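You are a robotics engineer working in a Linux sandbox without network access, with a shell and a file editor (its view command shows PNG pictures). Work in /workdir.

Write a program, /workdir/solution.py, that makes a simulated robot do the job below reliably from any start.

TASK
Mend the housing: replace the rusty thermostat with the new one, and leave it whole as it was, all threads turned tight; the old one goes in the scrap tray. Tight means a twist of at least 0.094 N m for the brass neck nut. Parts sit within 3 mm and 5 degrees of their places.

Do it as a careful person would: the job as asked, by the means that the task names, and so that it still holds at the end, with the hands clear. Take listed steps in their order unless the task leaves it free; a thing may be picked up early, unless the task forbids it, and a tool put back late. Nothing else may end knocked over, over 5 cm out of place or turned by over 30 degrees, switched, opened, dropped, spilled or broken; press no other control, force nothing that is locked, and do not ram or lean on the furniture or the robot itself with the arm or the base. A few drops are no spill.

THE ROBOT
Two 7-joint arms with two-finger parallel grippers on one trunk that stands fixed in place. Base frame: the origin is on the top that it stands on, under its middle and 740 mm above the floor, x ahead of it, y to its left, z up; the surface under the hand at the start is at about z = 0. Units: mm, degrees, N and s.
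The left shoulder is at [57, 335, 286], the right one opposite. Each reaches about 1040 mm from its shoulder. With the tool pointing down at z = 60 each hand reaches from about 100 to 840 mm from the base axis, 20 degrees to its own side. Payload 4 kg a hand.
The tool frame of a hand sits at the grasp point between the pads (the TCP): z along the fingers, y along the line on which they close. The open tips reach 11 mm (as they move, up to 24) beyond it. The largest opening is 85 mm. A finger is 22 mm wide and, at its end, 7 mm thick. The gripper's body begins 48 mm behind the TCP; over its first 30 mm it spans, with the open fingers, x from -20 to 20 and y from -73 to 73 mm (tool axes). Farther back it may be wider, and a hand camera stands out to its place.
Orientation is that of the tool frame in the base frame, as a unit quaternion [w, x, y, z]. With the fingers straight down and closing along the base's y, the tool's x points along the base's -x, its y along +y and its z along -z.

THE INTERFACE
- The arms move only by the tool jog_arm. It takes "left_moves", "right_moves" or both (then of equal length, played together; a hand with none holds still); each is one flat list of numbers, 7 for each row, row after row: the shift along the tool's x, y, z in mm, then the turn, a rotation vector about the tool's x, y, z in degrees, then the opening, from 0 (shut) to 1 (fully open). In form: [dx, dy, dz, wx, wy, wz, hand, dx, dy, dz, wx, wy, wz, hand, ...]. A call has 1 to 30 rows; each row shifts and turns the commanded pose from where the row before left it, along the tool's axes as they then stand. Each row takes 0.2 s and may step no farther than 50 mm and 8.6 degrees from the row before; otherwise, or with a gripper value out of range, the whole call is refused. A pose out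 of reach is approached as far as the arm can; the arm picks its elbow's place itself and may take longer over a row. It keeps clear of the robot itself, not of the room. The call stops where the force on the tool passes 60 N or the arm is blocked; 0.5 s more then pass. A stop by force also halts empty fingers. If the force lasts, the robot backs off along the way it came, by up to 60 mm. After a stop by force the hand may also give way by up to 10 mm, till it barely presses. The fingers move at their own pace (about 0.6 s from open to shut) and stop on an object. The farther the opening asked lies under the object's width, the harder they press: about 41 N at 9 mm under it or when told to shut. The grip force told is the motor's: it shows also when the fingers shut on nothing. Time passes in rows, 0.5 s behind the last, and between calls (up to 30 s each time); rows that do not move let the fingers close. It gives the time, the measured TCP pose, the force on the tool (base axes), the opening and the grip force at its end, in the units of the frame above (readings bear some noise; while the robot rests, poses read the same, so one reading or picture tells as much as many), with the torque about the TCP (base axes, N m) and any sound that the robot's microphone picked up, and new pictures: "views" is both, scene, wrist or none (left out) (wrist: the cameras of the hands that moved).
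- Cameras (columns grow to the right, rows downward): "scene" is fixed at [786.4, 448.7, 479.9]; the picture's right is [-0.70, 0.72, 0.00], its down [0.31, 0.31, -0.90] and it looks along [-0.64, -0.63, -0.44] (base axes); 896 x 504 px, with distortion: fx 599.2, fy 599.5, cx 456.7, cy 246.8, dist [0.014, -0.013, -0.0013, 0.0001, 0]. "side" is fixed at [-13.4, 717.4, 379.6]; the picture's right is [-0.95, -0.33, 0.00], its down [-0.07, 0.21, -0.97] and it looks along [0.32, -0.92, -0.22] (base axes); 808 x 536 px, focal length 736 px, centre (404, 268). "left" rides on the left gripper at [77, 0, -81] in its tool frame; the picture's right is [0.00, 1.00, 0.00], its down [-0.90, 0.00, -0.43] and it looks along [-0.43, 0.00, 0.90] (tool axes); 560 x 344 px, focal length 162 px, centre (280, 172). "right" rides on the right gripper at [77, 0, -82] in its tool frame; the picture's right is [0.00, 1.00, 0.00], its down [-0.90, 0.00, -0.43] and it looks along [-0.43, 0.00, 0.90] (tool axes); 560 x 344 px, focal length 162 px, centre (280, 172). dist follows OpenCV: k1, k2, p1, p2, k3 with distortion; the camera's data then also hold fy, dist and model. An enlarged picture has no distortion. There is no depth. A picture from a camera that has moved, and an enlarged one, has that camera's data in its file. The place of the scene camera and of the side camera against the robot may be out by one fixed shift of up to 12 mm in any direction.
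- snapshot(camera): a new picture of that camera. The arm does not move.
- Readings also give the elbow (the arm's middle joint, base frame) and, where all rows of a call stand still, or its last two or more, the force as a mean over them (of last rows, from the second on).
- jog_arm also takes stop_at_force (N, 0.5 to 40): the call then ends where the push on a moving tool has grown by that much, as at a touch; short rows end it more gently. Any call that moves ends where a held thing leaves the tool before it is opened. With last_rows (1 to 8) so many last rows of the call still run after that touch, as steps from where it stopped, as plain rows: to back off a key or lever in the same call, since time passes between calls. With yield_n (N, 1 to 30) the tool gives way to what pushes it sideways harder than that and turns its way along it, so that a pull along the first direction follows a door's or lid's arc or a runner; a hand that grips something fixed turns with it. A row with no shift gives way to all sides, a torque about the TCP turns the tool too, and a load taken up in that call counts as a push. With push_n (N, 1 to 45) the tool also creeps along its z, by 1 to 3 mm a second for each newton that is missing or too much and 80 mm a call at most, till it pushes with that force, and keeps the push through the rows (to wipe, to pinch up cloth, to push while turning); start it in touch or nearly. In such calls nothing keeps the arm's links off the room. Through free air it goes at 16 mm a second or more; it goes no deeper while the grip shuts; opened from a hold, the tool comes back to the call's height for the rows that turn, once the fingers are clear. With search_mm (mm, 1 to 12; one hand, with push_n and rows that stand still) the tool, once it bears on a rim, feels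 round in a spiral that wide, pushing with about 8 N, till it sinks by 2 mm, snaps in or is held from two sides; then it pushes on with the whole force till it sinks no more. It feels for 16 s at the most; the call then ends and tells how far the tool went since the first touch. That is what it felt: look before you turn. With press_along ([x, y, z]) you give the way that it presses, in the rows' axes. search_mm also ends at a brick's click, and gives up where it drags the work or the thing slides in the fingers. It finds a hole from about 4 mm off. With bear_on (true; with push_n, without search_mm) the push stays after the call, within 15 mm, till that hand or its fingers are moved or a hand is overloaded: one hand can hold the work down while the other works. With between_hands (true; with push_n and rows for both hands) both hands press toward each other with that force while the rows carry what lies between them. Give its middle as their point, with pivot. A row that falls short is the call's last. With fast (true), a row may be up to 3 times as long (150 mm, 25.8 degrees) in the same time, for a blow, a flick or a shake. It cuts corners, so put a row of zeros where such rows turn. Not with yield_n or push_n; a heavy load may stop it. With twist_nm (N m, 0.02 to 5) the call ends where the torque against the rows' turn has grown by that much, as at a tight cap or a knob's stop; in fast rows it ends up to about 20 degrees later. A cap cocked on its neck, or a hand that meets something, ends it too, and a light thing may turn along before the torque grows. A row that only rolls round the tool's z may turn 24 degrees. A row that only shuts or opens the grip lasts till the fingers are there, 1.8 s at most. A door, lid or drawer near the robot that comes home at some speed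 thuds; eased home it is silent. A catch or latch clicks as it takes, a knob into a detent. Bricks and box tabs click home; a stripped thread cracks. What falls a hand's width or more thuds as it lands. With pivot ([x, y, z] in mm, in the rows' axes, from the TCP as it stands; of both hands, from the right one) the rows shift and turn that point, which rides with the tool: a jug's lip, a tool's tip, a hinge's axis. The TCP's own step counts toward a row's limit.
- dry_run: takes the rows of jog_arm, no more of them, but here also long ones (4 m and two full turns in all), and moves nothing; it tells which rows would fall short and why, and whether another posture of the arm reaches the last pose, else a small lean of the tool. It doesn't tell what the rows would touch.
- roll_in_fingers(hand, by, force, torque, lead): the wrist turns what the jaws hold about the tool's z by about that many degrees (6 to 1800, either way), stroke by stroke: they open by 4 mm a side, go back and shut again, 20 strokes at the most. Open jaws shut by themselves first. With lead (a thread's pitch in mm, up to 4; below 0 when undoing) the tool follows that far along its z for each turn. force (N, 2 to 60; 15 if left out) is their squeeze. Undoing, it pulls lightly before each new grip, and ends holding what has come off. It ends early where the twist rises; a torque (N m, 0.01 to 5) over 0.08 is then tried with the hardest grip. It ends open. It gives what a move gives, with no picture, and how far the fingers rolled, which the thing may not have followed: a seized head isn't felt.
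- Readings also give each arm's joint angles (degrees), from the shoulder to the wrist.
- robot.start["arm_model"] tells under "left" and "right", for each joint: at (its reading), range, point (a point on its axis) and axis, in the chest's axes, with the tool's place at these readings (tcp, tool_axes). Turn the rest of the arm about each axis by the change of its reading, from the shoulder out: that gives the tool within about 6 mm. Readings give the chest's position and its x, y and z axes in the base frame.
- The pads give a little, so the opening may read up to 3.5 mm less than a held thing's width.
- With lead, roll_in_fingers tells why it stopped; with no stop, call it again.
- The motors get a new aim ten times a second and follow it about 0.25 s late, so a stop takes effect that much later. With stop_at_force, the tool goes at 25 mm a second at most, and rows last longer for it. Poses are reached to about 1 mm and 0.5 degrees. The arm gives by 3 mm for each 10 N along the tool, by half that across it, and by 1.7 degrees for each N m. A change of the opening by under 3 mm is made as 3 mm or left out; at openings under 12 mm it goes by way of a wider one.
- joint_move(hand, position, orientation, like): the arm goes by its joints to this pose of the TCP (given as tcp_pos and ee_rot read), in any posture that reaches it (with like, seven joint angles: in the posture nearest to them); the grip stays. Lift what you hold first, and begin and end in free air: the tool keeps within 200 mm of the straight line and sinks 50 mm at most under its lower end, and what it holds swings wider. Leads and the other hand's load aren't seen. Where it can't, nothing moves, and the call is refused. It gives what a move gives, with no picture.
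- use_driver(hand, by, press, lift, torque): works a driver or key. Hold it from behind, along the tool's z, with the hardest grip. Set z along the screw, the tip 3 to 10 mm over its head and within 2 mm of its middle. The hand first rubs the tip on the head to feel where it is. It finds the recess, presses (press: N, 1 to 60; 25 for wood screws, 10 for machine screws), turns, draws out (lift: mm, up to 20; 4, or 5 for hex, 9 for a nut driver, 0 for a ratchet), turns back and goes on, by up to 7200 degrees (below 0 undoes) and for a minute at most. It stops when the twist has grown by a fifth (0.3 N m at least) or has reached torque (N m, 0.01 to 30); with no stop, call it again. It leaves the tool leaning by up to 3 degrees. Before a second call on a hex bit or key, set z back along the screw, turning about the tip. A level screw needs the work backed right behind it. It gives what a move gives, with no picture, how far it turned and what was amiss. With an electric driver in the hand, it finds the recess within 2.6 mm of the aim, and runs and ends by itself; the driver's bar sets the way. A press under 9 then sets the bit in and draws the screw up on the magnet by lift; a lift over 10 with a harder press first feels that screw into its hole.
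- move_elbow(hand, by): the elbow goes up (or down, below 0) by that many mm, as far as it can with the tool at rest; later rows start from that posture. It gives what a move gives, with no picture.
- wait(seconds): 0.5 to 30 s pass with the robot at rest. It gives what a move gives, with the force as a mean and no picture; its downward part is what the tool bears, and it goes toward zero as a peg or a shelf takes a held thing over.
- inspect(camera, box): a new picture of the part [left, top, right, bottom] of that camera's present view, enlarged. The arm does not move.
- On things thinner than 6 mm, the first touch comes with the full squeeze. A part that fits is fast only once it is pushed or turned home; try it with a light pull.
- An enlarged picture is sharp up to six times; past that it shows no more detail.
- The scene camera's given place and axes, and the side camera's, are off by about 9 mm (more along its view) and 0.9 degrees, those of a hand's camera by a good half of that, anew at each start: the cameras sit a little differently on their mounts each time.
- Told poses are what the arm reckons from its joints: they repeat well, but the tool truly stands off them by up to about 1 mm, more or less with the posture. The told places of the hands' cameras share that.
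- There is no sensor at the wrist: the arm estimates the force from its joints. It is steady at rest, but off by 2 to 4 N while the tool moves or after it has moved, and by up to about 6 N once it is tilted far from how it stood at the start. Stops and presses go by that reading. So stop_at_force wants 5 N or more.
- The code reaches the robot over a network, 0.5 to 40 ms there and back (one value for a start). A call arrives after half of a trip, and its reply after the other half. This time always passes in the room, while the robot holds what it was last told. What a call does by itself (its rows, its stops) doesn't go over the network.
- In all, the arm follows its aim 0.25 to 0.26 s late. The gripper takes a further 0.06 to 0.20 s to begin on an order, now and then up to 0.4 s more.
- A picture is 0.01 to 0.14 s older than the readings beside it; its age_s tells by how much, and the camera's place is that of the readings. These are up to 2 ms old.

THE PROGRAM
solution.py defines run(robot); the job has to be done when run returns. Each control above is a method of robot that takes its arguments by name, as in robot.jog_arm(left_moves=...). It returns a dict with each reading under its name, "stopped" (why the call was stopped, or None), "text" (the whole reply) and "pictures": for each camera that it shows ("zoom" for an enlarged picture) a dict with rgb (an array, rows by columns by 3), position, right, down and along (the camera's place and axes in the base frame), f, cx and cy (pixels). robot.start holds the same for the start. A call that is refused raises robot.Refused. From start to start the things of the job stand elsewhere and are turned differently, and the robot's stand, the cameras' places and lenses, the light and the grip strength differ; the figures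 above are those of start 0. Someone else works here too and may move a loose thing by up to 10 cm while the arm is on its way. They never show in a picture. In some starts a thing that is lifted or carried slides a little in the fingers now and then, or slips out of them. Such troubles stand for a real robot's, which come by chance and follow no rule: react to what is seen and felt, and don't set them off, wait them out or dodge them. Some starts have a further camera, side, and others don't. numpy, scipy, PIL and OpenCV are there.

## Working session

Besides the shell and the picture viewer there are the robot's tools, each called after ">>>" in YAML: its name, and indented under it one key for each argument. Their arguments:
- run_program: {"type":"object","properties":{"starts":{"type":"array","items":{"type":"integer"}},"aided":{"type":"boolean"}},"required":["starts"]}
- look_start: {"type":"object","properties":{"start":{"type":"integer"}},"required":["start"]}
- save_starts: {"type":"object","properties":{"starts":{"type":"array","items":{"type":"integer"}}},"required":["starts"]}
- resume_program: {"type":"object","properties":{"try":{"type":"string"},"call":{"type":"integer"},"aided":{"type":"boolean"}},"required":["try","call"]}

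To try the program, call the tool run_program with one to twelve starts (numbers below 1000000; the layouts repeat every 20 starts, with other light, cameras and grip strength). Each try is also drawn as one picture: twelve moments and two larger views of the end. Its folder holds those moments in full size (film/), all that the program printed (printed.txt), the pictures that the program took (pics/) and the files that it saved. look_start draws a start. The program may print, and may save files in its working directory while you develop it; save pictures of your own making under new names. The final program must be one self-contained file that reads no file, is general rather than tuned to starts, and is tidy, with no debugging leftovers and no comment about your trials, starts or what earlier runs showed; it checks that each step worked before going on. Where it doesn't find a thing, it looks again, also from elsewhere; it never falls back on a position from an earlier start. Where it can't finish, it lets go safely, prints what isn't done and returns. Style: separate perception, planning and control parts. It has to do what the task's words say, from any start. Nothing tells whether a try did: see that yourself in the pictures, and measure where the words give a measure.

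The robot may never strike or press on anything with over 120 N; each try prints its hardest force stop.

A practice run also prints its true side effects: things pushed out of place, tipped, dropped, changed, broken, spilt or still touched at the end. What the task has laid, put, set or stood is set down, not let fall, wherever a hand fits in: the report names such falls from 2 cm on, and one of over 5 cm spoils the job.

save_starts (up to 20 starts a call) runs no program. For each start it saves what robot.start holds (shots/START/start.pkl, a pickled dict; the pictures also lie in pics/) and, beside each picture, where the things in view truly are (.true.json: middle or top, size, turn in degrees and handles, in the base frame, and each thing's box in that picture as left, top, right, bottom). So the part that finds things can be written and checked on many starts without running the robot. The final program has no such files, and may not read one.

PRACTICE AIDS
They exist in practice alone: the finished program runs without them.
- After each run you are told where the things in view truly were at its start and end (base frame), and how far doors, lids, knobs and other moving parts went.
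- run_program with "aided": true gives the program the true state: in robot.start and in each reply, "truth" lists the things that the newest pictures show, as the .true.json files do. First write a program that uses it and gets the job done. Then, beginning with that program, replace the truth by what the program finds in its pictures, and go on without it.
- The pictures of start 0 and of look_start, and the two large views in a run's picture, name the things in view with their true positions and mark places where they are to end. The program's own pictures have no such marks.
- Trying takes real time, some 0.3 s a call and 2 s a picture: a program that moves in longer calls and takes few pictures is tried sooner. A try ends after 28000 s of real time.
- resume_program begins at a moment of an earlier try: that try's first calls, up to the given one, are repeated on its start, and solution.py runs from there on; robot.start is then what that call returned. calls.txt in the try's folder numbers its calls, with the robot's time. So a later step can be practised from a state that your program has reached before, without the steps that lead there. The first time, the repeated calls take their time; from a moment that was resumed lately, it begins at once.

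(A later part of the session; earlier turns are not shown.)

```bash
cd /workdir && cat src/c_engine.py src/d_find.py
```

```text
# ---------------------------------------------------------------- perception

USUAL_WOOD = np.array([0.13, 0.26, 5.0])


class View:
    """A picture from a hand's camera, with the pose that it was taken from."""

    def __init__(self, picture, tool, mount, gap):
        self.rgb = cv2.GaussianBlur(picture["rgb"].astype(np.float32), (0, 0), 0.7)
        self.log = np.log(self.rgb + 8)
        self.f = picture["f"]
        self.centre = np.array([picture["cx"], picture["cy"]]) - 0.5
        self.tool, self.camera = tool, tool @ mount
        self.clear = np.ones(self.rgb.shape[:2], np.uint8)
        for solid in finger_solids(gap):
            self.hide(tool @ solid)

    def hide(self, solid):
        """Notes that a convex solid covers part of the picture."""
        corners = np.round(self.project(solid)).astype(np.int32)
        cv2.fillConvexPoly(self.clear, cv2.convexHull(corners), 0)

    def project(self, points):
        seen = self.camera.inverse() @ points
        return self.centre + self.f * seen[..., :2] / np.maximum(seen[..., 2:], 1.0)

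    def rays(self, pixels):
        flat = (np.asarray(pixels, float) - self.centre) / self.f
        return np.concatenate([flat, np.ones_like(flat[..., :1])], -1) @ self.camera.R.T

    def on_level(self, pixels, z):
        rays = self.rays(pixels)
        return self.camera.p + rays * (z - self.camera.p[2]) / np.minimum(rays[..., 2:], -0.05)

    @staticmethod
    def read(image, pixels, smooth=cv2.INTER_LINEAR):
        pixels = pixels.astype(np.float32)
        return cv2.remap(image, pixels[..., 0], pixels[..., 1], smooth)

    def shows(self, pixels):
        """Which pixels lie in the picture and are not covered by the fingers."""
        size = np.array(self.clear.shape[::-1])
        within = ((pixels > 4) & (pixels < size - 5)).all(-1)
        return within & (self.read(self.clear, pixels, cv2.INTER_NEAREST) > 0)


class Chart:
    """A view redrawn as if from straight above, on the level and along the axes of a frame."""

    def __init__(self, view, frame, half_x, half_y, step=2.0, enlargements=()):
        xs, ys = span(half_x, step), span(half_y, step)
        self.view, self.frame, self.step = view, frame, step
        self.points = (frame @ box(xs, ys, [0])).reshape(len(xs), len(ys), 3)
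        self.pixels = view.project(self.points)
        self.shown = view.shows(self.pixels)
        log = view.read(view.log, self.pixels)
        for sharp in enlargements:
            pixels = sharp.project(self.points)
            log = np.where(sharp.shows(pixels)[..., None], sharp.read(sharp.log, pixels), log)
        self.tint = np.dstack([log[..., :2] - log[..., 1:], log.mean(-1)])

    def blurred(self, image, width):
        return cv2.GaussianBlur(image.astype(np.float32), (0, 0), width / self.step)

    def silhouette(self, solids):
        """Where some convex solids would show."""
        image, view = np.zeros(self.shown.shape, np.float32), self.view
        for solid in solids:
            level = self.frame.inverse() @ view.on_level(view.project(solid), self.frame.p[2])
            cells = np.round(level[:, 1::-1] / self.step).astype(np.int32) + np.int32(image.shape[::-1]) // 2
            cv2.fillConvexPoly(image, cv2.convexHull(cells), 1)
        return image

    def coloured(self, thing, wood):
        low, high = np.transpose(thing.tint) + wood
        return self.shown & ((self.tint > low) & (self.tint < high)).all(-1)

    def likeness(self, thing, wood, lookalikes):
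        """Above 0 where a thing's colour shows and no lookalike accounts for it, below 0 on other colours."""
        return np.float32(np.where(self.coloured(thing, wood), 1 - self.silhouette(lookalikes), -0.6 * self.shown))

    def patches(self, thing, wood, lookalikes=()):
        """The pixels at which something of the thing's colour and size shows, likeliest first."""
        mask = self.likeness(thing, wood, lookalikes) > 0
        score = self.blurred(mask, thing.size / 3) - self.blurred(mask, thing.size / 1.3)
        around = np.ones([int(thing.size / 2 / self.step) * 2 + 1] * 2, np.uint8)
        peaks = (score == cv2.dilate(score, around)) & (score > 0.04) & self.shown
        return self.pixels[peaks][np.argsort(-score[peaks])]

    def commonest_tint(self):
        return np.median(self.tint[self.shown], axis=0)

    def clutter(self, wood):
        """The points that are not seen to be bare wood."""
        tinted = (abs(self.tint - wood)[..., :2] > [0.1, 0.16]).any(-1)
        edged = abs(self.tint[..., 2] - self.blurred(self.tint[..., 2], 5)) > 0.12
        return self.points[self.blurred(tinted | edged | ~self.shown, 2) > 0.5]


class Trace:
    """The edges that a thing in a given pose should show in one view."""

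    def __init__(self, thing, pose, view):
        self.view = view
        eye = pose.inverse() @ view.camera.p
        parts = [(*edge.sample(eye), edge.cue) for edge in thing.edges]
        points = np.vstack([points for points, _, _ in parts])
        bare = np.ones(len(points), bool)
        for solid in thing.solids:
            bare &= ~solid.hides(points, eye)
        self.points = points[bare]
        self.cues = np.vstack([np.tile(cue, (len(points), 1)) for points, _, cue in parts])[bare]
        ahead = self.points + 0.1 * np.vstack([ways for _, ways, _ in parts])[bare]
        self.pixels = view.project(pose @ self.points)
        along = view.project(pose @ ahead) - self.pixels
        along /= np.linalg.norm(along, axis=1, keepdims=True) + 1e-9
        self.outward = np.c_[-along[:, 1], along[:, 0]]
        self.scale = view.f / max((view.camera.inverse() @ pose.p)[2], 30.0)
        self.visible = view.shows(self.pixels[None])[0]

    def contrast(self, change, axis):
        """How far a change of log colour across each edge point is the expected one."""
        cues = np.expand_dims(self.cues, axis)
        either = np.linalg.norm(change, axis=-1) / np.sqrt(3)
        return np.where(cues.any(-1), np.maximum((change * cues).sum(-1), 0), either)

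    def agreement(self, pose, shifts, grain, blurred):
        """A rough score for each of many shifts of the pose."""
        view = self.view
        pixels = view.project((pose @ self.points)[None] + shifts[:, None])
        across = self.outward * max(0.7 * grain * self.scale, 1.0)
        change = view.read(blurred, pixels - across) - view.read(blurred, pixels + across)
        found = self.contrast(change, 0)
        shown = view.shows(pixels - across) & view.shows(pixels + across)
        return (shown * found / (found + 0.2)).sum(1) / np.maximum(shown.sum(1), 0.4 * len(self.points))

    def seek(self, reach):
        """For each edge point, how far outward the nearest fitting edge lies, and a weight."""
        reach = max(reach * self.scale, 2.0)
        offsets = np.arange(-np.ceil(reach) - 2, np.ceil(reach) + 2.1, 0.5)
        pixels = self.pixels[:, None] + self.outward[:, None] * offsets[:, None]
        colour = self.view.read(self.view.rgb, pixels)
        slope = np.linalg.norm(colour[:, 2:] - colour[:, :-2], axis=-1)
        before, here, after = slope[:, 1:-3], slope[:, 2:-2], slope[:, 3:-1]
        log = np.log(colour + 8)
        found = self.contrast(log[:, :-6] - log[:, 6:], 1)
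        shown = self.view.shows(pixels)
        found *= (here >= before) & (here >= after) & (here > 2.0) & shown[:, :-6] & shown[:, 6:]
        offsets = offsets[3:-3]
        rows = np.arange(len(found))
        best = np.argmax(found / (found + 0.15) * (1 - 0.5 * (offsets / (reach + 1)) ** 2), axis=1)
        a, b, c = before[rows, best], here[rows, best], after[rows, best]
        exact = offsets[best] + np.clip(0.25 * (a - c) / np.minimum(a - 2 * b + c, -1e-6), -0.3, 0.3)
        return exact, self.visible * np.clip(found[rows, best] / 0.08 - 0.3, 0, 1)


def fit(thing, pose, views, spread, reaches):
    """Draws a pose onto the thing's edges; spread says how far each freedom may go.

    Returns the pose, and the share of its visible edges that the pictures bear out.
    """
    spread = np.maximum(np.array(spread, float), 1e-4)
    start, x = pose, np.zeros(6)
    for reach in reaches:
        misses, weights, slopes = [], [], []
        for view in views:
            trace = Trace(thing, pose, view)
            found, weight = trace.seek(reach)
            shifted = [view.project(start.nudged(x + 0.01 * unit) @ trace.points) for unit in np.eye(6)]
            slopes.append(((shifted - trace.pixels) * trace.outward).sum(-1).T / 0.01 / trace.scale)
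            misses.append(found / trace.scale)
            weights.append(weight)
        miss, weight, slope = np.concatenate(misses), np.concatenate(weights), np.vstack(slopes)
        step, fine = np.zeros(6), max(0.6 / trace.scale, 0.15, reach / 8)
        for width in np.geomspace(max(reach / 1.5, fine), fine, 8):
            trust = weight / (1 + ((miss - slope @ step) / width) ** 2) ** 2 / (3 * width) ** 2
            step = np.linalg.solve(slope.T @ (slope * trust[:, None]) + np.diag(spread ** -2),
                                   slope.T @ (trust * miss) - x / spread ** 2)
        x = x + step
        pose = start.nudged(x)
    return pose, support(thing, pose, views)


def support(thing, pose, views):
    hits = shown = whole = 0
    for view in views:
        trace = Trace(thing, pose, view)
        near = max(0.35, 1.0 / trace.scale)
        found, weight = trace.seek(near)
        hits += (weight * np.exp(-(found / trace.scale / near) ** 4)).sum()
        shown += trace.visible.sum()
        whole += len(found)
    return hits / max(shown, 0.35 * whole, 1)


def better(*fits):
    return max(fits, key=lambda found: found[1])


def match(thing, guesses, shifts, grain, views, spread, tries=5):
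    """Tries each guess at each shift, fits the likeliest and returns the best fit."""
    blurred, ranked = {}, []
    for guess in guesses:
        scores = 0
        for view in views:
            trace = Trace(thing, guess, view)
            if view not in blurred:
                blurred[view] = cv2.GaussianBlur(view.log, (0, 0), max(0.35 * grain * trace.scale, 0.5))
            scores = scores + trace.agreement(guess, shifts, grain, blurred[view])
        ranked.append((scores.max(), guess.moved(shifts[scores.argmax()])))
    ranked.sort(key=lambda entry: -entry[0])
    reaches = [*np.geomspace(1.5 * grain, 0.5, 6), 0.4]
    return better(*[fit(thing, pose, views, spread, reaches) for _, pose in ranked[:tries]])


def place_by_colour(thing, guesses, charts, likenesses, loose):
    """Each guess, shifted to where its silhouette best covers the thing's colour; the best come first."""
    reach, ranked = int(loose / charts[0].step), []
    for guess in guesses:
        solids, scores = [guess @ solid.corners for solid in thing.solids], 0
        for chart, likeness in zip(charts, likenesses):
            silhouette = chart.silhouette(solids)[reach:-reach, reach:-reach]
            scores = scores + cv2.matchTemplate(likeness, silhouette, cv2.TM_CCORR)
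        shift = np.subtract(np.unravel_index(scores.argmax(), scores.shape), reach) * charts[0].step
        ranked.append((scores.max(), guess.moved([*shift, 0])))
    return [guess for _, guess in sorted(ranked, key=lambda entry: -entry[0])]


def calibrate(sightings, fingers=None):
    """The camera's mount, the housing's pose and the error left in each view.

    Each sighting is a view and the pose fitted in it alone: of the housing, or of the fingers.
    """
    plate, pads = rectangle(70, 50, PLATE_TOP), box([11], [0], [-12, 18])
    first = Pose.level([*sightings[0][1].p[:2], 0], sightings[0][1].yaw)
    spread = np.array([6, 6, 8, 1, 1, 1, 50, 50, 10.0])

    def solved(x):
        return CAMERA.nudged(x[:6]), first.nudged([x[6], x[7], 0, 0, 0, x[8]])

    def miss(view, pose, due_pose, marks, mount):
        seen = view.camera.inverse() @ pose @ marks
        due = (view.tool @ mount).inverse() @ due_pose @ marks
        return (due[:, :2] - seen[:, :2] * due[:, 2:] / seen[:, 2:]).ravel()

    def misses(x):
        mount, housing = solved(x)
        parts = [miss(view, pose, housing, plate, mount) for view, pose in sightings]
        if fingers:
            parts.append(4 * miss(*fingers, fingers[0].tool, pads, mount))
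        return np.concatenate(parts + [0.5 * x / spread])

    x = np.zeros(9)
    for _ in range(5):
        now = misses(x)
        slope = np.array([misses(x + 0.01 * unit) - now for unit in np.eye(9)]).T / 0.01
        x -= np.linalg.lstsq(slope, now, rcond=None)[0]
    errors = np.sqrt((misses(x)[:8 * len(sightings)].reshape(-1, 8) ** 2).mean(1))
    return (*solved(x), errors)


def recognise(thing, guess, views, loose, turn=180, rise=2.0, tilt=4.0, doubt=0.0):
    """The thing's pose, if it shows within loose mm and turn degrees of the guess; else None."""
    finest = max(thing.size / 60, 0.7)
    best = fit(thing, guess, views, [2, 2, rise, tilt, tilt, 3], [3, 2, 1.4, 1, 0.7, 0.5, 0.4])
    for reach, grain in ((loose, max(loose / 7, finest)), (finest, finest)):
        turns = span(min(turn, thing.period / 2), min(np.degrees(5 * grain / thing.size), 12))
        guesses = [guess @ Pose.level((0, 0, 0), angle) for angle in turns]
        shifts = box(span(reach, grain), span(reach, grain), [0])
        found = match(thing, guesses, shifts, grain, views, [2 * grain, 2 * grain, rise, tilt, tilt, 10])
        best = found if found[1] > best[1] + 0.02 else best
        guess = best[0]
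    return best[0] if best[1] > thing.sure + doubt else None


def recognise_fallen(thing, ground, views, wood, lookalikes):
    """The pose of a thing that lies, any way up, near a point on the ground; else None."""
    guesses, loose, grain = [], thing.size / 3 + 6, thing.size / 35 + 0.7
    for lie in thing.lies:
        bulk = lie @ thing.bulk
        lie = lie.moved(-np.r_[bulk.mean(0)[:2], bulk[:, 2].min()])
        guesses += [Pose.level(ground, yaw) @ lie for yaw in range(0, 360, 12)]
    half = 0.8 * thing.size + loose
    charts = [Chart(view, Pose(ground).raised(thing.size / 4), half, half, thing.size / 50) for view in views]
    placed = place_by_colour(thing, guesses + [guess.raised(thing.size / 6) for guess in guesses], charts,
                             [chart.likeness(thing, wood, lookalikes) for chart in charts], loose)
    spread, middle = [8, 8, 8, 12, 12, 12], Pose([0, 0, thing.waist[0]])
    near, far = box(*[span(grain, grain / 2)] * 3), box(span(7 * grain, grain), span(7 * grain, grain), [0])
    best = match(thing, placed[:30], near, grain, views, spread, tries=30)
    if thing is not NECK:   # whose highlights are stronger than its edges
        best = better(best, match(thing, guesses, far, grain, views, spread, tries=20))
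    spins = [Pose.turn([flip, 0, 0]) @ Pose.turn([0, 0, spin]) for flip in (0, 180) for spin in range(0, 180, 15)]
    nudges = [[Pose.turn(turn) for turn in box(*[span(angle, angle)] * 3)] for angle in (16, 10, 6)]
    for turns in (nudges[0], spins[:12], spins[12:], *nudges[1:]):
        guesses = [best[0] @ middle @ turn @ middle.inverse() for turn in turns]
        best = better(best, match(thing, guesses, near, grain / 2, views, spread, tries=8))
    pose, quality = best
    if thing is NUT and pose.tilt > 90:
        pose = pose @ Pose.turn([180, 0, 0])
    return pose if quality > thing.sure - 0.08 else None


def recognise_on_stud(seat, view):
    """The pose of a nut anywhere on the thread above its seat; else None."""
    guesses = [seat @ Pose.level((0, 0, 0), angle) for angle in span(30, 10)]
    shifts = box(span(1.4, 0.7), span(1.4, 0.7), np.arange(0, THREAD_START - NUT_SEAT + 1, 0.7))
    pose, _ = match(NUT, guesses, shifts, 0.7, [view], [1, 1, 2, 1, 1, 10])
    upright = Pose.level([*seat.p[:2], pose.p[2]], pose.yaw)
    pose, quality = fit(NUT, upright, [view], [0.4, 0.4, 2, 0.5, 0.5, 3], [2, 1.4, 1, 0.7, 0.5, 0.4])
    return pose if quality > 0.6 else None


def recognise_fingers(view):
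    """The tool's pose as the look of its own fingers tells it; else None."""
    view.clear[:] = 1
    shifts = box([0], span(3, 0.5), span(4, 0.5)) @ view.tool.R.T
    pose, quality = match(FINGERS, [view.tool], shifts, 0.5, [view], [1, 1, 1, 0.5, 0.5, 0.5])
    return pose if quality > 0.75 else None


def recognise_held(thing, held, view):
    """The pose of a thing in the tool's frame: as last known, unless the view speaks against that."""
    guess = view.tool @ held
    pose, quality = fit(thing, guess, [view], [0.6, 1.5, 0.4, 1, 0.5, 1], [2, 1.4, 1, 0.7, 0.5, 0.4])
    guesses = [guess @ Pose.turn([pitch, 0, 0]) for pitch in span(18, 6)]
    shifts = box([0], span(8, 1), span(8, 1)) @ guess.R.T
    slid, slid_quality = match(thing, guesses, shifts, 1.0, [view], [0.6, 2, 2, 6, 0.5, 2], tries=7)
    if slid_quality > quality + 0.06:
        pose, quality = slid, slid_quality
    return view.tool.inverse() @ pose if quality > thing.sure - 0.13 else None
```

```bash
cd /workdir && cat src/e_plan.py src/f_hand.py
```

```text
# ---------------------------------------------------------------- planning

OUTWARD = {"left": 1, "right": -1}
UPPER_ARM, FOREARM, WRIST = 421.0, 314.3, 309.5
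TRUNK = 105.0           # the room that the trunk and the arms' feet take round their middles
UNREACHABLE = 1000.0    # costs from here up mean that a pose is out of reach
ROOM = 12.0             # kept between the hand and everything else
LOW_THINGS = 46.0       # nothing that the program has no model of stands higher
CRUISE = 400.0          # a height at which the hand is above everything
LEANS = (-35.0, 60.0)   # how far the tool may lean near the board, with its camera down and up


class Item:
    def __init__(self, name, thing):
        self.name, self.thing, self.pose = name, thing, None

    def __str__(self):
        return "the " + self.name

    @property
    def bulk(self):
        return self.pose @ self.thing.bulk


class Bench:
    """What is known of where things are."""

    def __init__(self):
        self.housing, self.tray = Item("housing", HOUSING), Item("scrap tray", TRAY)
        self.neck = Item("outlet neck", NECK)
        self.old, self.new = Item("rusty thermostat", OLD_THERMOSTAT), Item("new thermostat", NEW_THERMOSTAT)
        self.nuts = [Item("first nut", NUT), Item("second nut", NUT)]
        self.items = [self.housing, self.tray, self.neck, self.old, self.new, *self.nuts]
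        self.board, self.wood, self.clutter = None, USUAL_WOOD, None

    def furnish(self, housing):
        """Takes the board and the fitted parts to be where the housing's pose puts them."""
        self.housing.pose, self.board = housing, housing @ BOARD
        self.neck.pose, self.old.pose = housing.raised(NECK_SEAT), housing.raised(THERMOSTAT_SEAT)
        for nut, stud in zip(self.nuts, STUDS):
            nut.pose = self.on_stud(stud, NUT_SEAT)

    def others(self, *without):
        return [item for item in self.items if item.pose and item not in without]

    def on_housing(self, item):
        return bool(item.pose) and length((item.pose.p - self.housing.pose.p)[:2]) < 65 and item.pose.p[2] > 55

    def move_housing(self, pose):
        change = pose @ self.housing.pose.inverse()
        for item in filter(self.on_housing, self.items):
            item.pose = change @ item.pose
        self.housing.pose = pose

    def on_stud(self, stud, z, yaw=0.0):
        return Pose.level(self.housing.pose @ [stud, 0, z], yaw)

    def stud_under(self, pose):
        """The stud that a nut in this pose sits on, if any."""
        for stud in STUDS:
            if length((pose.p - self.on_stud(stud, 0).p)[:2]) < 2.5 and pose.p[2] < THREAD_START + 1.5:
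                return stud
        return None

    def free_seats(self, item):
        """The places on the housing that an item could be in."""
        if item in self.nuts:
            taken = [self.stud_under(nut.pose) for nut in self.nuts if nut.pose and nut is not item]
            return [self.on_stud(stud, z) for stud in STUDS if stud not in taken for z in (THREAD_START, NUT_SEAT)]
        if item is self.neck:
            return [self.housing.pose.raised(NECK_SEAT + rise) for rise in (0, 20)]
        if item in (self.old, self.new) and not self.on_housing(self.neck):
            return [self.housing.pose.raised(THERMOSTAT_SEAT)]
        return []

    def lookalikes(self, item):
        """The bulk of whatever else has an item's colour."""
        if item is self.neck:
            return [self.housing.bulk[HOUSING.bulk[:, 2] > 30], self.board @ LEAFLET]
        twins = [other.pose @ (1.3 * other.thing.bulk) for other in self.others(item)
                 if other.thing.tint == item.thing.tint]
        return twins + [self.board @ fixture for fixture in FIXTURES if item in self.nuts]

    def vetted(self, item, pose):
        """A pose that was found for an item; None if it is that of something else with the same outline."""
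        places = [other.pose.p for other in self.others(item, self.housing, self.tray)]
        if item is self.neck:
            places.append(self.housing.pose @ [0, 0, NECK_SEAT - NECK.foot])
        return pose if pose and all(length(pose.p - place) > 6 for place in places) else None

    def obstacles(self, *without):
        """Points on everything that stands up from the table."""
        clouds = [item.bulk for item in self.others(*without)]
        if self.board:
            clouds += [self.board @ cloud for cloud in (LEAFLET, *FIXTURES)]
        return np.vstack([np.zeros((0, 3)), *clouds])

    def skyline(self, *without):
        """How high the things stand that may not be where they were last seen."""
        if self.board and not all(item.pose for item in self.items):
            return 185.0
        loose = [item for item in self.others(self.housing, *without) if not self.on_housing(item)]
        return max([LOW_THINGS] + [item.bulk[:, 2].max() for item in loose])

    def ground(self, view, pixel, rise):
        """The point of whatever lies under something that shows at a pixel, rise above it."""
        flange_top = NECK_SEAT if self.on_housing(self.neck) else NECK_SEAT - NECK.foot
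        surfaces = [(self.housing.pose, 62, 12, flange_top), (self.housing.pose, 36, 28, flange_top),
                    (self.housing.pose, 100, 70, PLATE_TOP), (self.tray.pose, 62, 52, BOARD_TOP + 4),
                    (self.board, 310, 150, BOARD_TOP)]
        for frame, half_x, half_y, z in surfaces:
            point = view.on_level(pixel, z + rise) - [0, 0, rise]
            if frame and (abs(frame.inverse() @ point)[:2] < [half_x, half_y]).all():
                return point
        return view.on_level(pixel, rise) - [0, 0, rise]


def cheapest(options):
    return min(options, key=lambda option: option[0])


def shoulder(side):
    return np.array([57, 335 * OUTWARD[side], 286.0])


def wrist(side, pose):
    """The way from the shoulder to the wrist."""
    return pose @ [0, 0, -WRIST] - shoulder(side)


def posture(side, pose):
    """The joint angles for a pose, with the elbow straight over the way to the wrist."""
    way, mirror = wrist(side, pose), OUTWARD[side]
    bend = np.arccos(np.clip((way @ way - UPPER_ARM ** 2 - FOREARM ** 2) / (2 * UPPER_ARM * FOREARM), -1, 1))
    stoop = bearing([way[2], length(way[:2])]) - bearing([UPPER_ARM + FOREARM * np.cos(bend), FOREARM * np.sin(bend)])
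    forearm = rotation([0, 0, bearing(way)]) @ rotation([0, stoop + np.degrees(bend), 0])
    rest = forearm.T @ pose.R @ rotation([0, 0, 180])
    twist = wrap(bearing(rest[:, 2]), 0, 180)
    rest = rotation([0, 0, -twist]) @ rest
    return [-mirror * bearing(way), stoop, 0.0, float(np.degrees(bend)), mirror * twist,
            bearing(rest[::-2, 2]), mirror * bearing(rest[1, 1::-1])]


def easy_yaw(side, point):
    """The tool's heading at which the wrist is in the middle of its roll."""
    return bearing(point - shoulder(side)) + 180


def roll(side, pose):
    return wrap(pose.yaw - easy_yaw(side, pose.p))


def strain(side, pose):
    """How awkward a pose is for an arm: 0 when easy, UNREACHABLE or more when out of reach."""
    way, joints = wrist(side, pose), posture(side, pose)
    from_other_shoulder = length((way + shoulder(side) * [0, 2, 0])[:2])
    margins = np.array([(718 - length(way)) / 50, (length(way[:2]) - 245) / 50,
                        (from_other_shoulder - 200) / 70, (pose.p[0] - TRUNK) / 20,
                        (143 - joints[3]) / 10, (110 - abs(joints[5])) / 15, (171 - abs(joints[6])) / 66])
    return UNREACHABLE * (1 - margins.min()) if margins.min() < 0 else 10 * (np.maximum(1 - margins, 0) ** 2).sum()


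def clear_of_robot(point):
    return point[0] > TRUNK and all(length((point - shoulder(side))[:2]) > TRUNK for side in OUTWARD)


def within_reach(side, pose, slack=0.0):
    """The pose, drawn in toward the shoulder or pushed out from it as far as the arm needs."""
    way = wrist(side, pose)
    radius = np.clip(length(way[:2]), 235 + slack, np.sqrt((724 - slack) ** 2 - way[2] ** 2))
    return pose.moved(np.r_[way[:2] * (radius / length(way[:2]) - 1), 0])


def hand_boxes(gap, load=None):
    """Corners of boxes, in the tool's frame, that cover the hand and the points of its load."""
    tip, half = tip_reach(gap), gap / 2
    boxes = [([-22, -62 - gap / 8, -80], [22, 62 + gap / 8, -48]), ([-50, -45, -330], [45, 45, -78]),
             ([40, -28, -150], [102, 28, -70]), ([-20, -half - 30, -48], [20, half + 30, tip - 34]),
             ([-14, -half - 16, -48], [14, half + 16, tip - 8]), ([-11, -half - 8, -48], [11, half + 8, tip])]
    if load is not None:
        boxes.append((load.min(0), load.max(0)))
    return np.array(boxes, float)


def lowest(pose, boxes):
    return pose.p[2] + (boxes * pose.R[2]).min(1).sum(1).min()


def clearance(pose, boxes, cloud):
    """The least distance from the boxes to the cloud; below 0 where they overlap."""
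    points = (pose.inverse() @ cloud)[:, None]
    beyond = np.maximum(boxes[:, 0] - points, points - boxes[:, 1])
    return (np.linalg.norm(np.maximum(beyond, 0), axis=-1) + np.minimum(beyond.max(-1), 0)).min(initial=1000)


def hardship(side, pose, boxes, cloud):
    """What speaks against a pose: an awkward arm, and lack of room."""
    room = min(clearance(pose, boxes, cloud), lowest(pose, boxes[:3]) - BOARD_TOP)
    return strain(side, pose) + min(60 * max(1 - room / ROOM, 0) ** 2 + 30 * max(1 - room, 0), UNREACHABLE / 2)


def line(start, goal, stride, turn=8.0):
    """Poses along the straight way to a goal."""
    step = start.step_to(goal)
    count = int(max(np.ceil(length(step[:3]) / stride), np.ceil(length(step[3:]) / turn), 1))
    return [start.nudged(step * (i + 1) / count) for i in range(count)]


def sweep(side, start, goal, stride):
    """Poses along an arc round the shoulder, which keeps the arm within its reach and its roll."""
    def terms(pose):
        away = pose.p - shoulder(side)
        lean = pointing_down(pose.p, pose.yaw).step_to(pose)[3:]
        return np.r_[length(away[:2]), bearing(away), pose.p[2], easy_yaw(side, pose.p) + roll(side, pose), lean]

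    first, change = terms(start), terms(goal) - terms(start)
    way = length([change[0], (first[0] + max(change[0], 0)) * np.radians(change[1]), change[2]])
    count = int(max(np.ceil(way / stride), np.ceil((abs(change[3]) + 1.5 * length(change[4:])) / 8), 1))
    poses = []
    for i in range(count + 1):
        radius, angle, z, yaw, *lean = first + change * i / count
        poses.append(pointing_down(Pose.level([*shoulder(side)[:2], z], angle) @ [radius, 0, 0], yaw) @ Pose.turn(lean))
    return poses


def route(side, start, goal, boxes, cloud, skyline, stride):
    """Up, across at the least height that clears everything, and down again."""
    height = max(max(pose.p[2], skyline + ROOM + pose.p[2] - lowest(pose, boxes)) for pose in (start, goal))
    while True:
        across = sweep(side, start.raised(height - start.p[2]), goal.raised(height - goal.p[2]), stride)
        if height > CRUISE or min(clearance(pose, boxes, cloud) for pose in across) > ROOM - 2:
            break
        height += 8
    marks = [within_reach(side, pose) for pose in line(start, across[0], stride) + across
             + line(across[-1], goal, stride / 2)[:-1]] + [goal]
    return [pose for here, there in zip([start] + marks, marks) for pose in line(here, there, 48, 8.2)]


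def lean_to_right(held):
    """The tool's lean, camera up, at which a thing that it holds stands upright; 0 for one held by its ends."""
    return bearing([-held.R[2, 2], held.R[0, 2]]) if abs(held.R[1, 2]) < 0.7 else 0.0


def is_askew(thing, held):
    """Whether a thing is held too far from its plain hold to be fitted."""
    plain = [hold.step_to(held.inverse()) for hold in thing.holds()]
    return not any(length(step[:3]) < 7.5 and length(step[3:]) < 8 for step in plain)


def grips(thing, pose):
    """Each way to grip a thing: its drawback, the tool's pose and the width.

    Beside the plain holds there are leaning ones at its waist, for a thing that lies on its side or in a corner.
    """
    ways = [(0.0, pose @ hold, thing.width) for hold in thing.holds() if pose.tilt < 20]
    headings = [tool.yaw for _, tool, _ in ways] or [bearing(pose.R[:, 2]) + turn
                                                     for turn in range(0, 360, 90 if thing is NUT else 180)]
    height, width = thing.waist
    room = thing.foot + height - 1.2
    for heading, lean in itertools.product(headings, (0, 15, -15, 30, -30, 42, -42)):
        tool = pointing_down(pose @ [0, 0, height], heading) @ Pose.turn([0, lean, 0])
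        held = tool.inverse() @ pose
        righting = lean_to_right(held)
        drawback = 40 + abs(righting - np.clip(righting, *LEANS)) + 70 * abs(held.R[1, 2]) + abs(lean) / 4
        for aside in [max(11 - room, 0) * np.sign(righting or lean)] if lean or abs(righting) > 10 else [-8.5, 0, 8.5]:
            corner = (11 - aside * np.sign(lean)) * abs(np.sin(np.radians(lean)))
            depth = min((room - corner) / np.cos(np.radians(lean)), 6)
            if depth > 2.5:
                step = [aside, 0, depth - tip_reach(width), 0, 0, 0]
                ways.append((drawback + abs(aside) / 4, tool.nudged(step), width))
    return ways


def overhang(item, tool, width):
    """The points of an item that a grip leaves outside the space between the fingers."""
    seen = tool.inverse() @ item.bulk
    return item.bulk[(abs(seen[:, 1]) > width / 2 + 4) | (seen[:, 2] < -46)]


def hovering(item, tool):
    """The pose in which the fingers point at a grip from just above the item."""
    rise = max(max(item.bulk[:, 2].max(), LOW_THINGS) + ROOM + 26 - tool.p[2], 30)
    return tool.nudged([0, 0, rise / tool.R[2, 2], 0, 0, 0])


def set_on(spot, thing, held, boxes, leans):
    """The pose in which to set a held thing on a spot: upright, or as nearly so as the tool may lean."""
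    righted = pointing_down(spot.p, 0) @ Pose.turn([0, np.clip(lean_to_right(held), *leans), 0]) @ held
    pose = Pose.level(spot.p, spot.yaw - righted.yaw) @ Pose(R=righted.R)
    underside = min((pose @ thing.bulk)[:, 2].min(), lowest(pose @ held.inverse(), boxes[:6]))
    return pose.raised(spot.p[2] - thing.foot - underside)


def stroke_middle(side, housing, stud):
    """The tool's heading at mid-stroke on a nut: the fingers close square to the way to the spout."""
    inward = housing.yaw + bearing(MOUTH.p - [stud, 0, 0])
    place = housing @ [stud, 0, NUT_SEAT + NUT.grip]
    return min((inward, inward + 180), key=lambda yaw: (yaw != inward) + max(
        strain(side, pointing_down(place, yaw + end)) for end in (-40, 40)))


def free_spots(bench, item, start):
    """Poses on bare board for an item, with what speaks against each; the best come first."""
    thing, board = item.thing, bench.board
    edge = board @ along(rectangle(298, 150, 0), 300)[0]
    taken = cKDTree(np.vstack([bench.clutter, edge, *[other.bulk for other in bench.others(item)]])[:, :2])
    places = board @ box(span(270, 15), span(120, 15), [BOARD_TOP + thing.foot])
    places = places[(abs(bench.housing.pose.inverse() @ places)[:, :2] > [100, 70]).any(1)]
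    spots = []
    for turn in range(0, thing.period, 30 if thing is NUT else 90):
        ground = np.vstack([thing.bulk, [0, 0, 0]]) @ rotation([0, 0, board.yaw + turn]).T
        room = taken.query((places[:, None] + ground)[..., :2])[0].min(1)
        costs = np.maximum(30 - room, 0) + 0.08 * np.linalg.norm((places - start)[:, :2], axis=1)
        if bench.new.pose and thing is NECK:
            costs += 0.3 * np.maximum(150 - np.linalg.norm((places - bench.new.pose.p)[:, :2], axis=1), 0)
        spots += [(cost, Pose.level(place, board.yaw + turn)) for cost, place in zip(costs[room > 6], places[room > 6])]
    return sorted(spots, key=lambda spot: spot[0])
# ---------------------------------------------------------------- control

OPEN, SHUT = 85.0, 0.0


class Mishap(Exception):
    """A step went wrong."""


class Hand:
    """One arm with its gripper and camera.  pose is what it measures, aim what it was told."""

    def __init__(self, robot, side):
        self.robot, self.side = robot, side
        self.mount = CAMERA
        self.note(robot.start)
        self.aim, self.opening = self.pose, min(self.gap, OPEN)

    def note(self, reply):
        w, x, y, z = reply[self.side + "_ee_rot"]
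        self.pose = Pose(reply[self.side + "_tcp_pos"], Rotation.from_quat([x, y, z, w]).as_matrix())
        self.gap = reply[self.side + "_finger_gap"]
        self.twist = reply[self.side + "_torque"][2]
        self.joints = reply[self.side + "_joint angles"]
        self.stopped = reply["stopped"]

    def play(self, rows, **options):
        """Runs through rows of a pose and an opening; False if the arm was stopped on the way."""
        for first in range(0, len(rows), 30):
            numbers = []
            for pose, self.opening in rows[first:first + 30]:
                step = np.round(self.aim.step_to(pose), 1)
                self.aim = self.aim.nudged(step)
                numbers += [*step.tolist(), self.opening / OPEN]
            self.note(self.robot.jog_arm(**{self.side + "_moves": numbers}, **options))
            if self.stopped:
                self.aim = self.pose
                return False
        return True

    def work(self, rows):
        """Plays rows that must run to their end."""
        if not self.play(rows):
            raise Mishap(self.stopped.split(";")[0])
        miss = self.aim.step_to(self.pose)
        if length(miss[:3]) > 8 or length(miss[3:]) > 6:
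            self.aim = self.pose
            raise Mishap(f"the {self.side} hand did not get where it was sent")

    def fly(self, poses, opening=None):
        """Moves through free air, where the measured pose can correct the aim's drift."""
        self.work([(pose, self.opening if opening is None else opening) for pose in poses])
        self.aim = self.aim.nudged(0.4 * self.aim.step_to(self.pose))

    def creep(self, goal, force, stride=3.0):
        """Goes straight toward a goal until it touches something; returns how far short it ended."""
        start = self.aim
        if self.play([(pose, self.opening) for pose in line(start, goal, stride)], stop_at_force=force):
            return 0.0
        way = goal.p - start.p
        short = (goal.p - self.pose.p) @ way / max(length(way), 1e-6)
        self.aim = goal.moved(-short * way / max(length(way), 1e-6))
        return short

    def jaws(self, opening):
        self.work([(self.aim, opening)])

    def rise(self, height):
        self.work([(pose, self.opening) for pose in line(self.aim, self.aim.raised(height), 10)])

    def feel_for_hole(self):
        """Presses lightly and spirals until what it holds sinks in."""
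        self.play([(self.aim, self.opening)] * 3, push_n=8, search_mm=4)
        self.aim = self.pose

    def lift_elbow(self):
        """Undoes the sideways swing that the elbow gathers as the wrist rolls."""
        if abs(self.joints[2]) > 22:
            self.note(self.robot.move_elbow(hand=self.side, by=200))

    def is_twisted(self):
        """Whether the arm has strayed far from its plain posture, or its wrist has flipped over."""
        strayed = np.abs(np.subtract(self.joints, posture(self.side, self.pose)))
        return strayed[:3].max() > 55 or strayed[4] > 100

    def unwind(self, pose):
        """Goes to a pose in the arm's plain posture."""
        x, y, z, w = Rotation.from_matrix(pose.R).as_quat().tolist()
        self.note(self.robot.joint_move(hand=self.side, position=pose.p.tolist(), orientation=[w, x, y, z],
                                        like=posture(self.side, pose)))
        self.aim = self.pose

    def look(self, point=None, radius=0.0):
        """A view from the hand's camera: all of it, or enlarged round a point."""
        if point is None:
            picture = self.robot.snapshot(camera=self.side)["pictures"][self.side]
        else:
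            full = self.robot.start["pictures"][self.side]
            size = np.array(full["rgb"].shape[1::-1])
            seen = (self.pose @ self.mount).inverse() @ point
            depth = max(seen[2], 30.0)
            half = size / size[1] * np.clip(full["f"] * radius * length(seen) / depth ** 2, size[1] / 12, size[1] / 2)
            middle = np.clip([full["cx"], full["cy"]] + full["f"] * seen[:2] / depth, half, size - half)
            corners = np.round([*(middle - half), *(middle + half)]).astype(int).tolist()
            picture = self.robot.inspect(camera=self.side, box=corners)["pictures"]["zoom"]
        return View(picture, self.pose, self.mount, self.gap)


class Spanner:
    """A hand that turns a nut in strokes of one flat; way is 1 to undo it and -1 to do it up."""

    def __init__(self, hand, place, yaw, middle):
        self.hand, self.place, self.yaw, self.middle = hand, np.array(place, float), yaw, middle

    def turn(self, by, opening=SHUT, stride=20):
        """Rows that turn about the nut, and follow its thread while they grip it."""
        count, rows = int(np.ceil(abs(by) / stride - 1e-6)), []
        for _ in range(count):
            self.yaw += by / count
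            self.place[2] += PITCH * by / count / 360 if opening == SHUT else 0
            rows.append((pointing_down(self.place, self.yaw), opening))
        return rows

    def regrip(self, way, stride=20):
        here = pointing_down(self.place, self.yaw)
        back = self.turn(-60 * way, NUT.opening - 2, stride)
        return [(here, NUT.opening - 2), *back, (back[-1][0], SHUT)]

    def finish_stroke(self, way):
        rest = self.middle + 30 * way - self.yaw
        if abs(rest) > 0.5:
            self.hand.work(self.turn(rest))

    def strokes(self, way, count):
        for done in range(0, count, 3):
            self.hand.work([row for _ in range(min(count - done, 3)) for row in self.regrip(way) + self.turn(60 * way)])
            if abs(self.hand.gap - NUT.width) > 0.8:
                raise Mishap("the nut does not follow the fingers")

    def comes_away(self):
        """Pulls lightly; if the nut holds on, the hand goes back."""
        hand = self.hand
        here, height = hand.aim, hand.pose.p[2]
        hand.work([(here.raised(4), SHUT)])
        if hand.pose.p[2] - height > 2.2:
            return True
        hand.work([(here, SHUT)])
        return False

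    def turn_home(self, wedge):
        """Turns on in small steps until the nut's twist has wedged the jaws open by that much."""
        narrowest = min(self.hand.gap, NUT.width + 0.4)
        for _ in range(160):
            if self.yaw < self.middle - 29:
                self.hand.work(self.regrip(-1, 6))
            self.hand.work(self.turn(-6, stride=6))
            narrowest = min(narrowest, self.hand.gap)
            if self.hand.gap > narrowest + wedge:
                return
        raise Mishap("the nut does not get tight")

    def holding_twist(self):
        """The twist that the nut withstands: what short turns take with the jaws shut, less with them open."""
        means = []
        for opening in (SHUT, NUT.opening):
            self.hand.jaws(opening)
            twists = []
            for _ in range(8):
                self.hand.work(self.turn(6, opening, 6) + self.turn(-6, opening, 6))
                twists.append(self.hand.twist)
            means.append(np.mean(twists))
        return means[0] - means[1]
```

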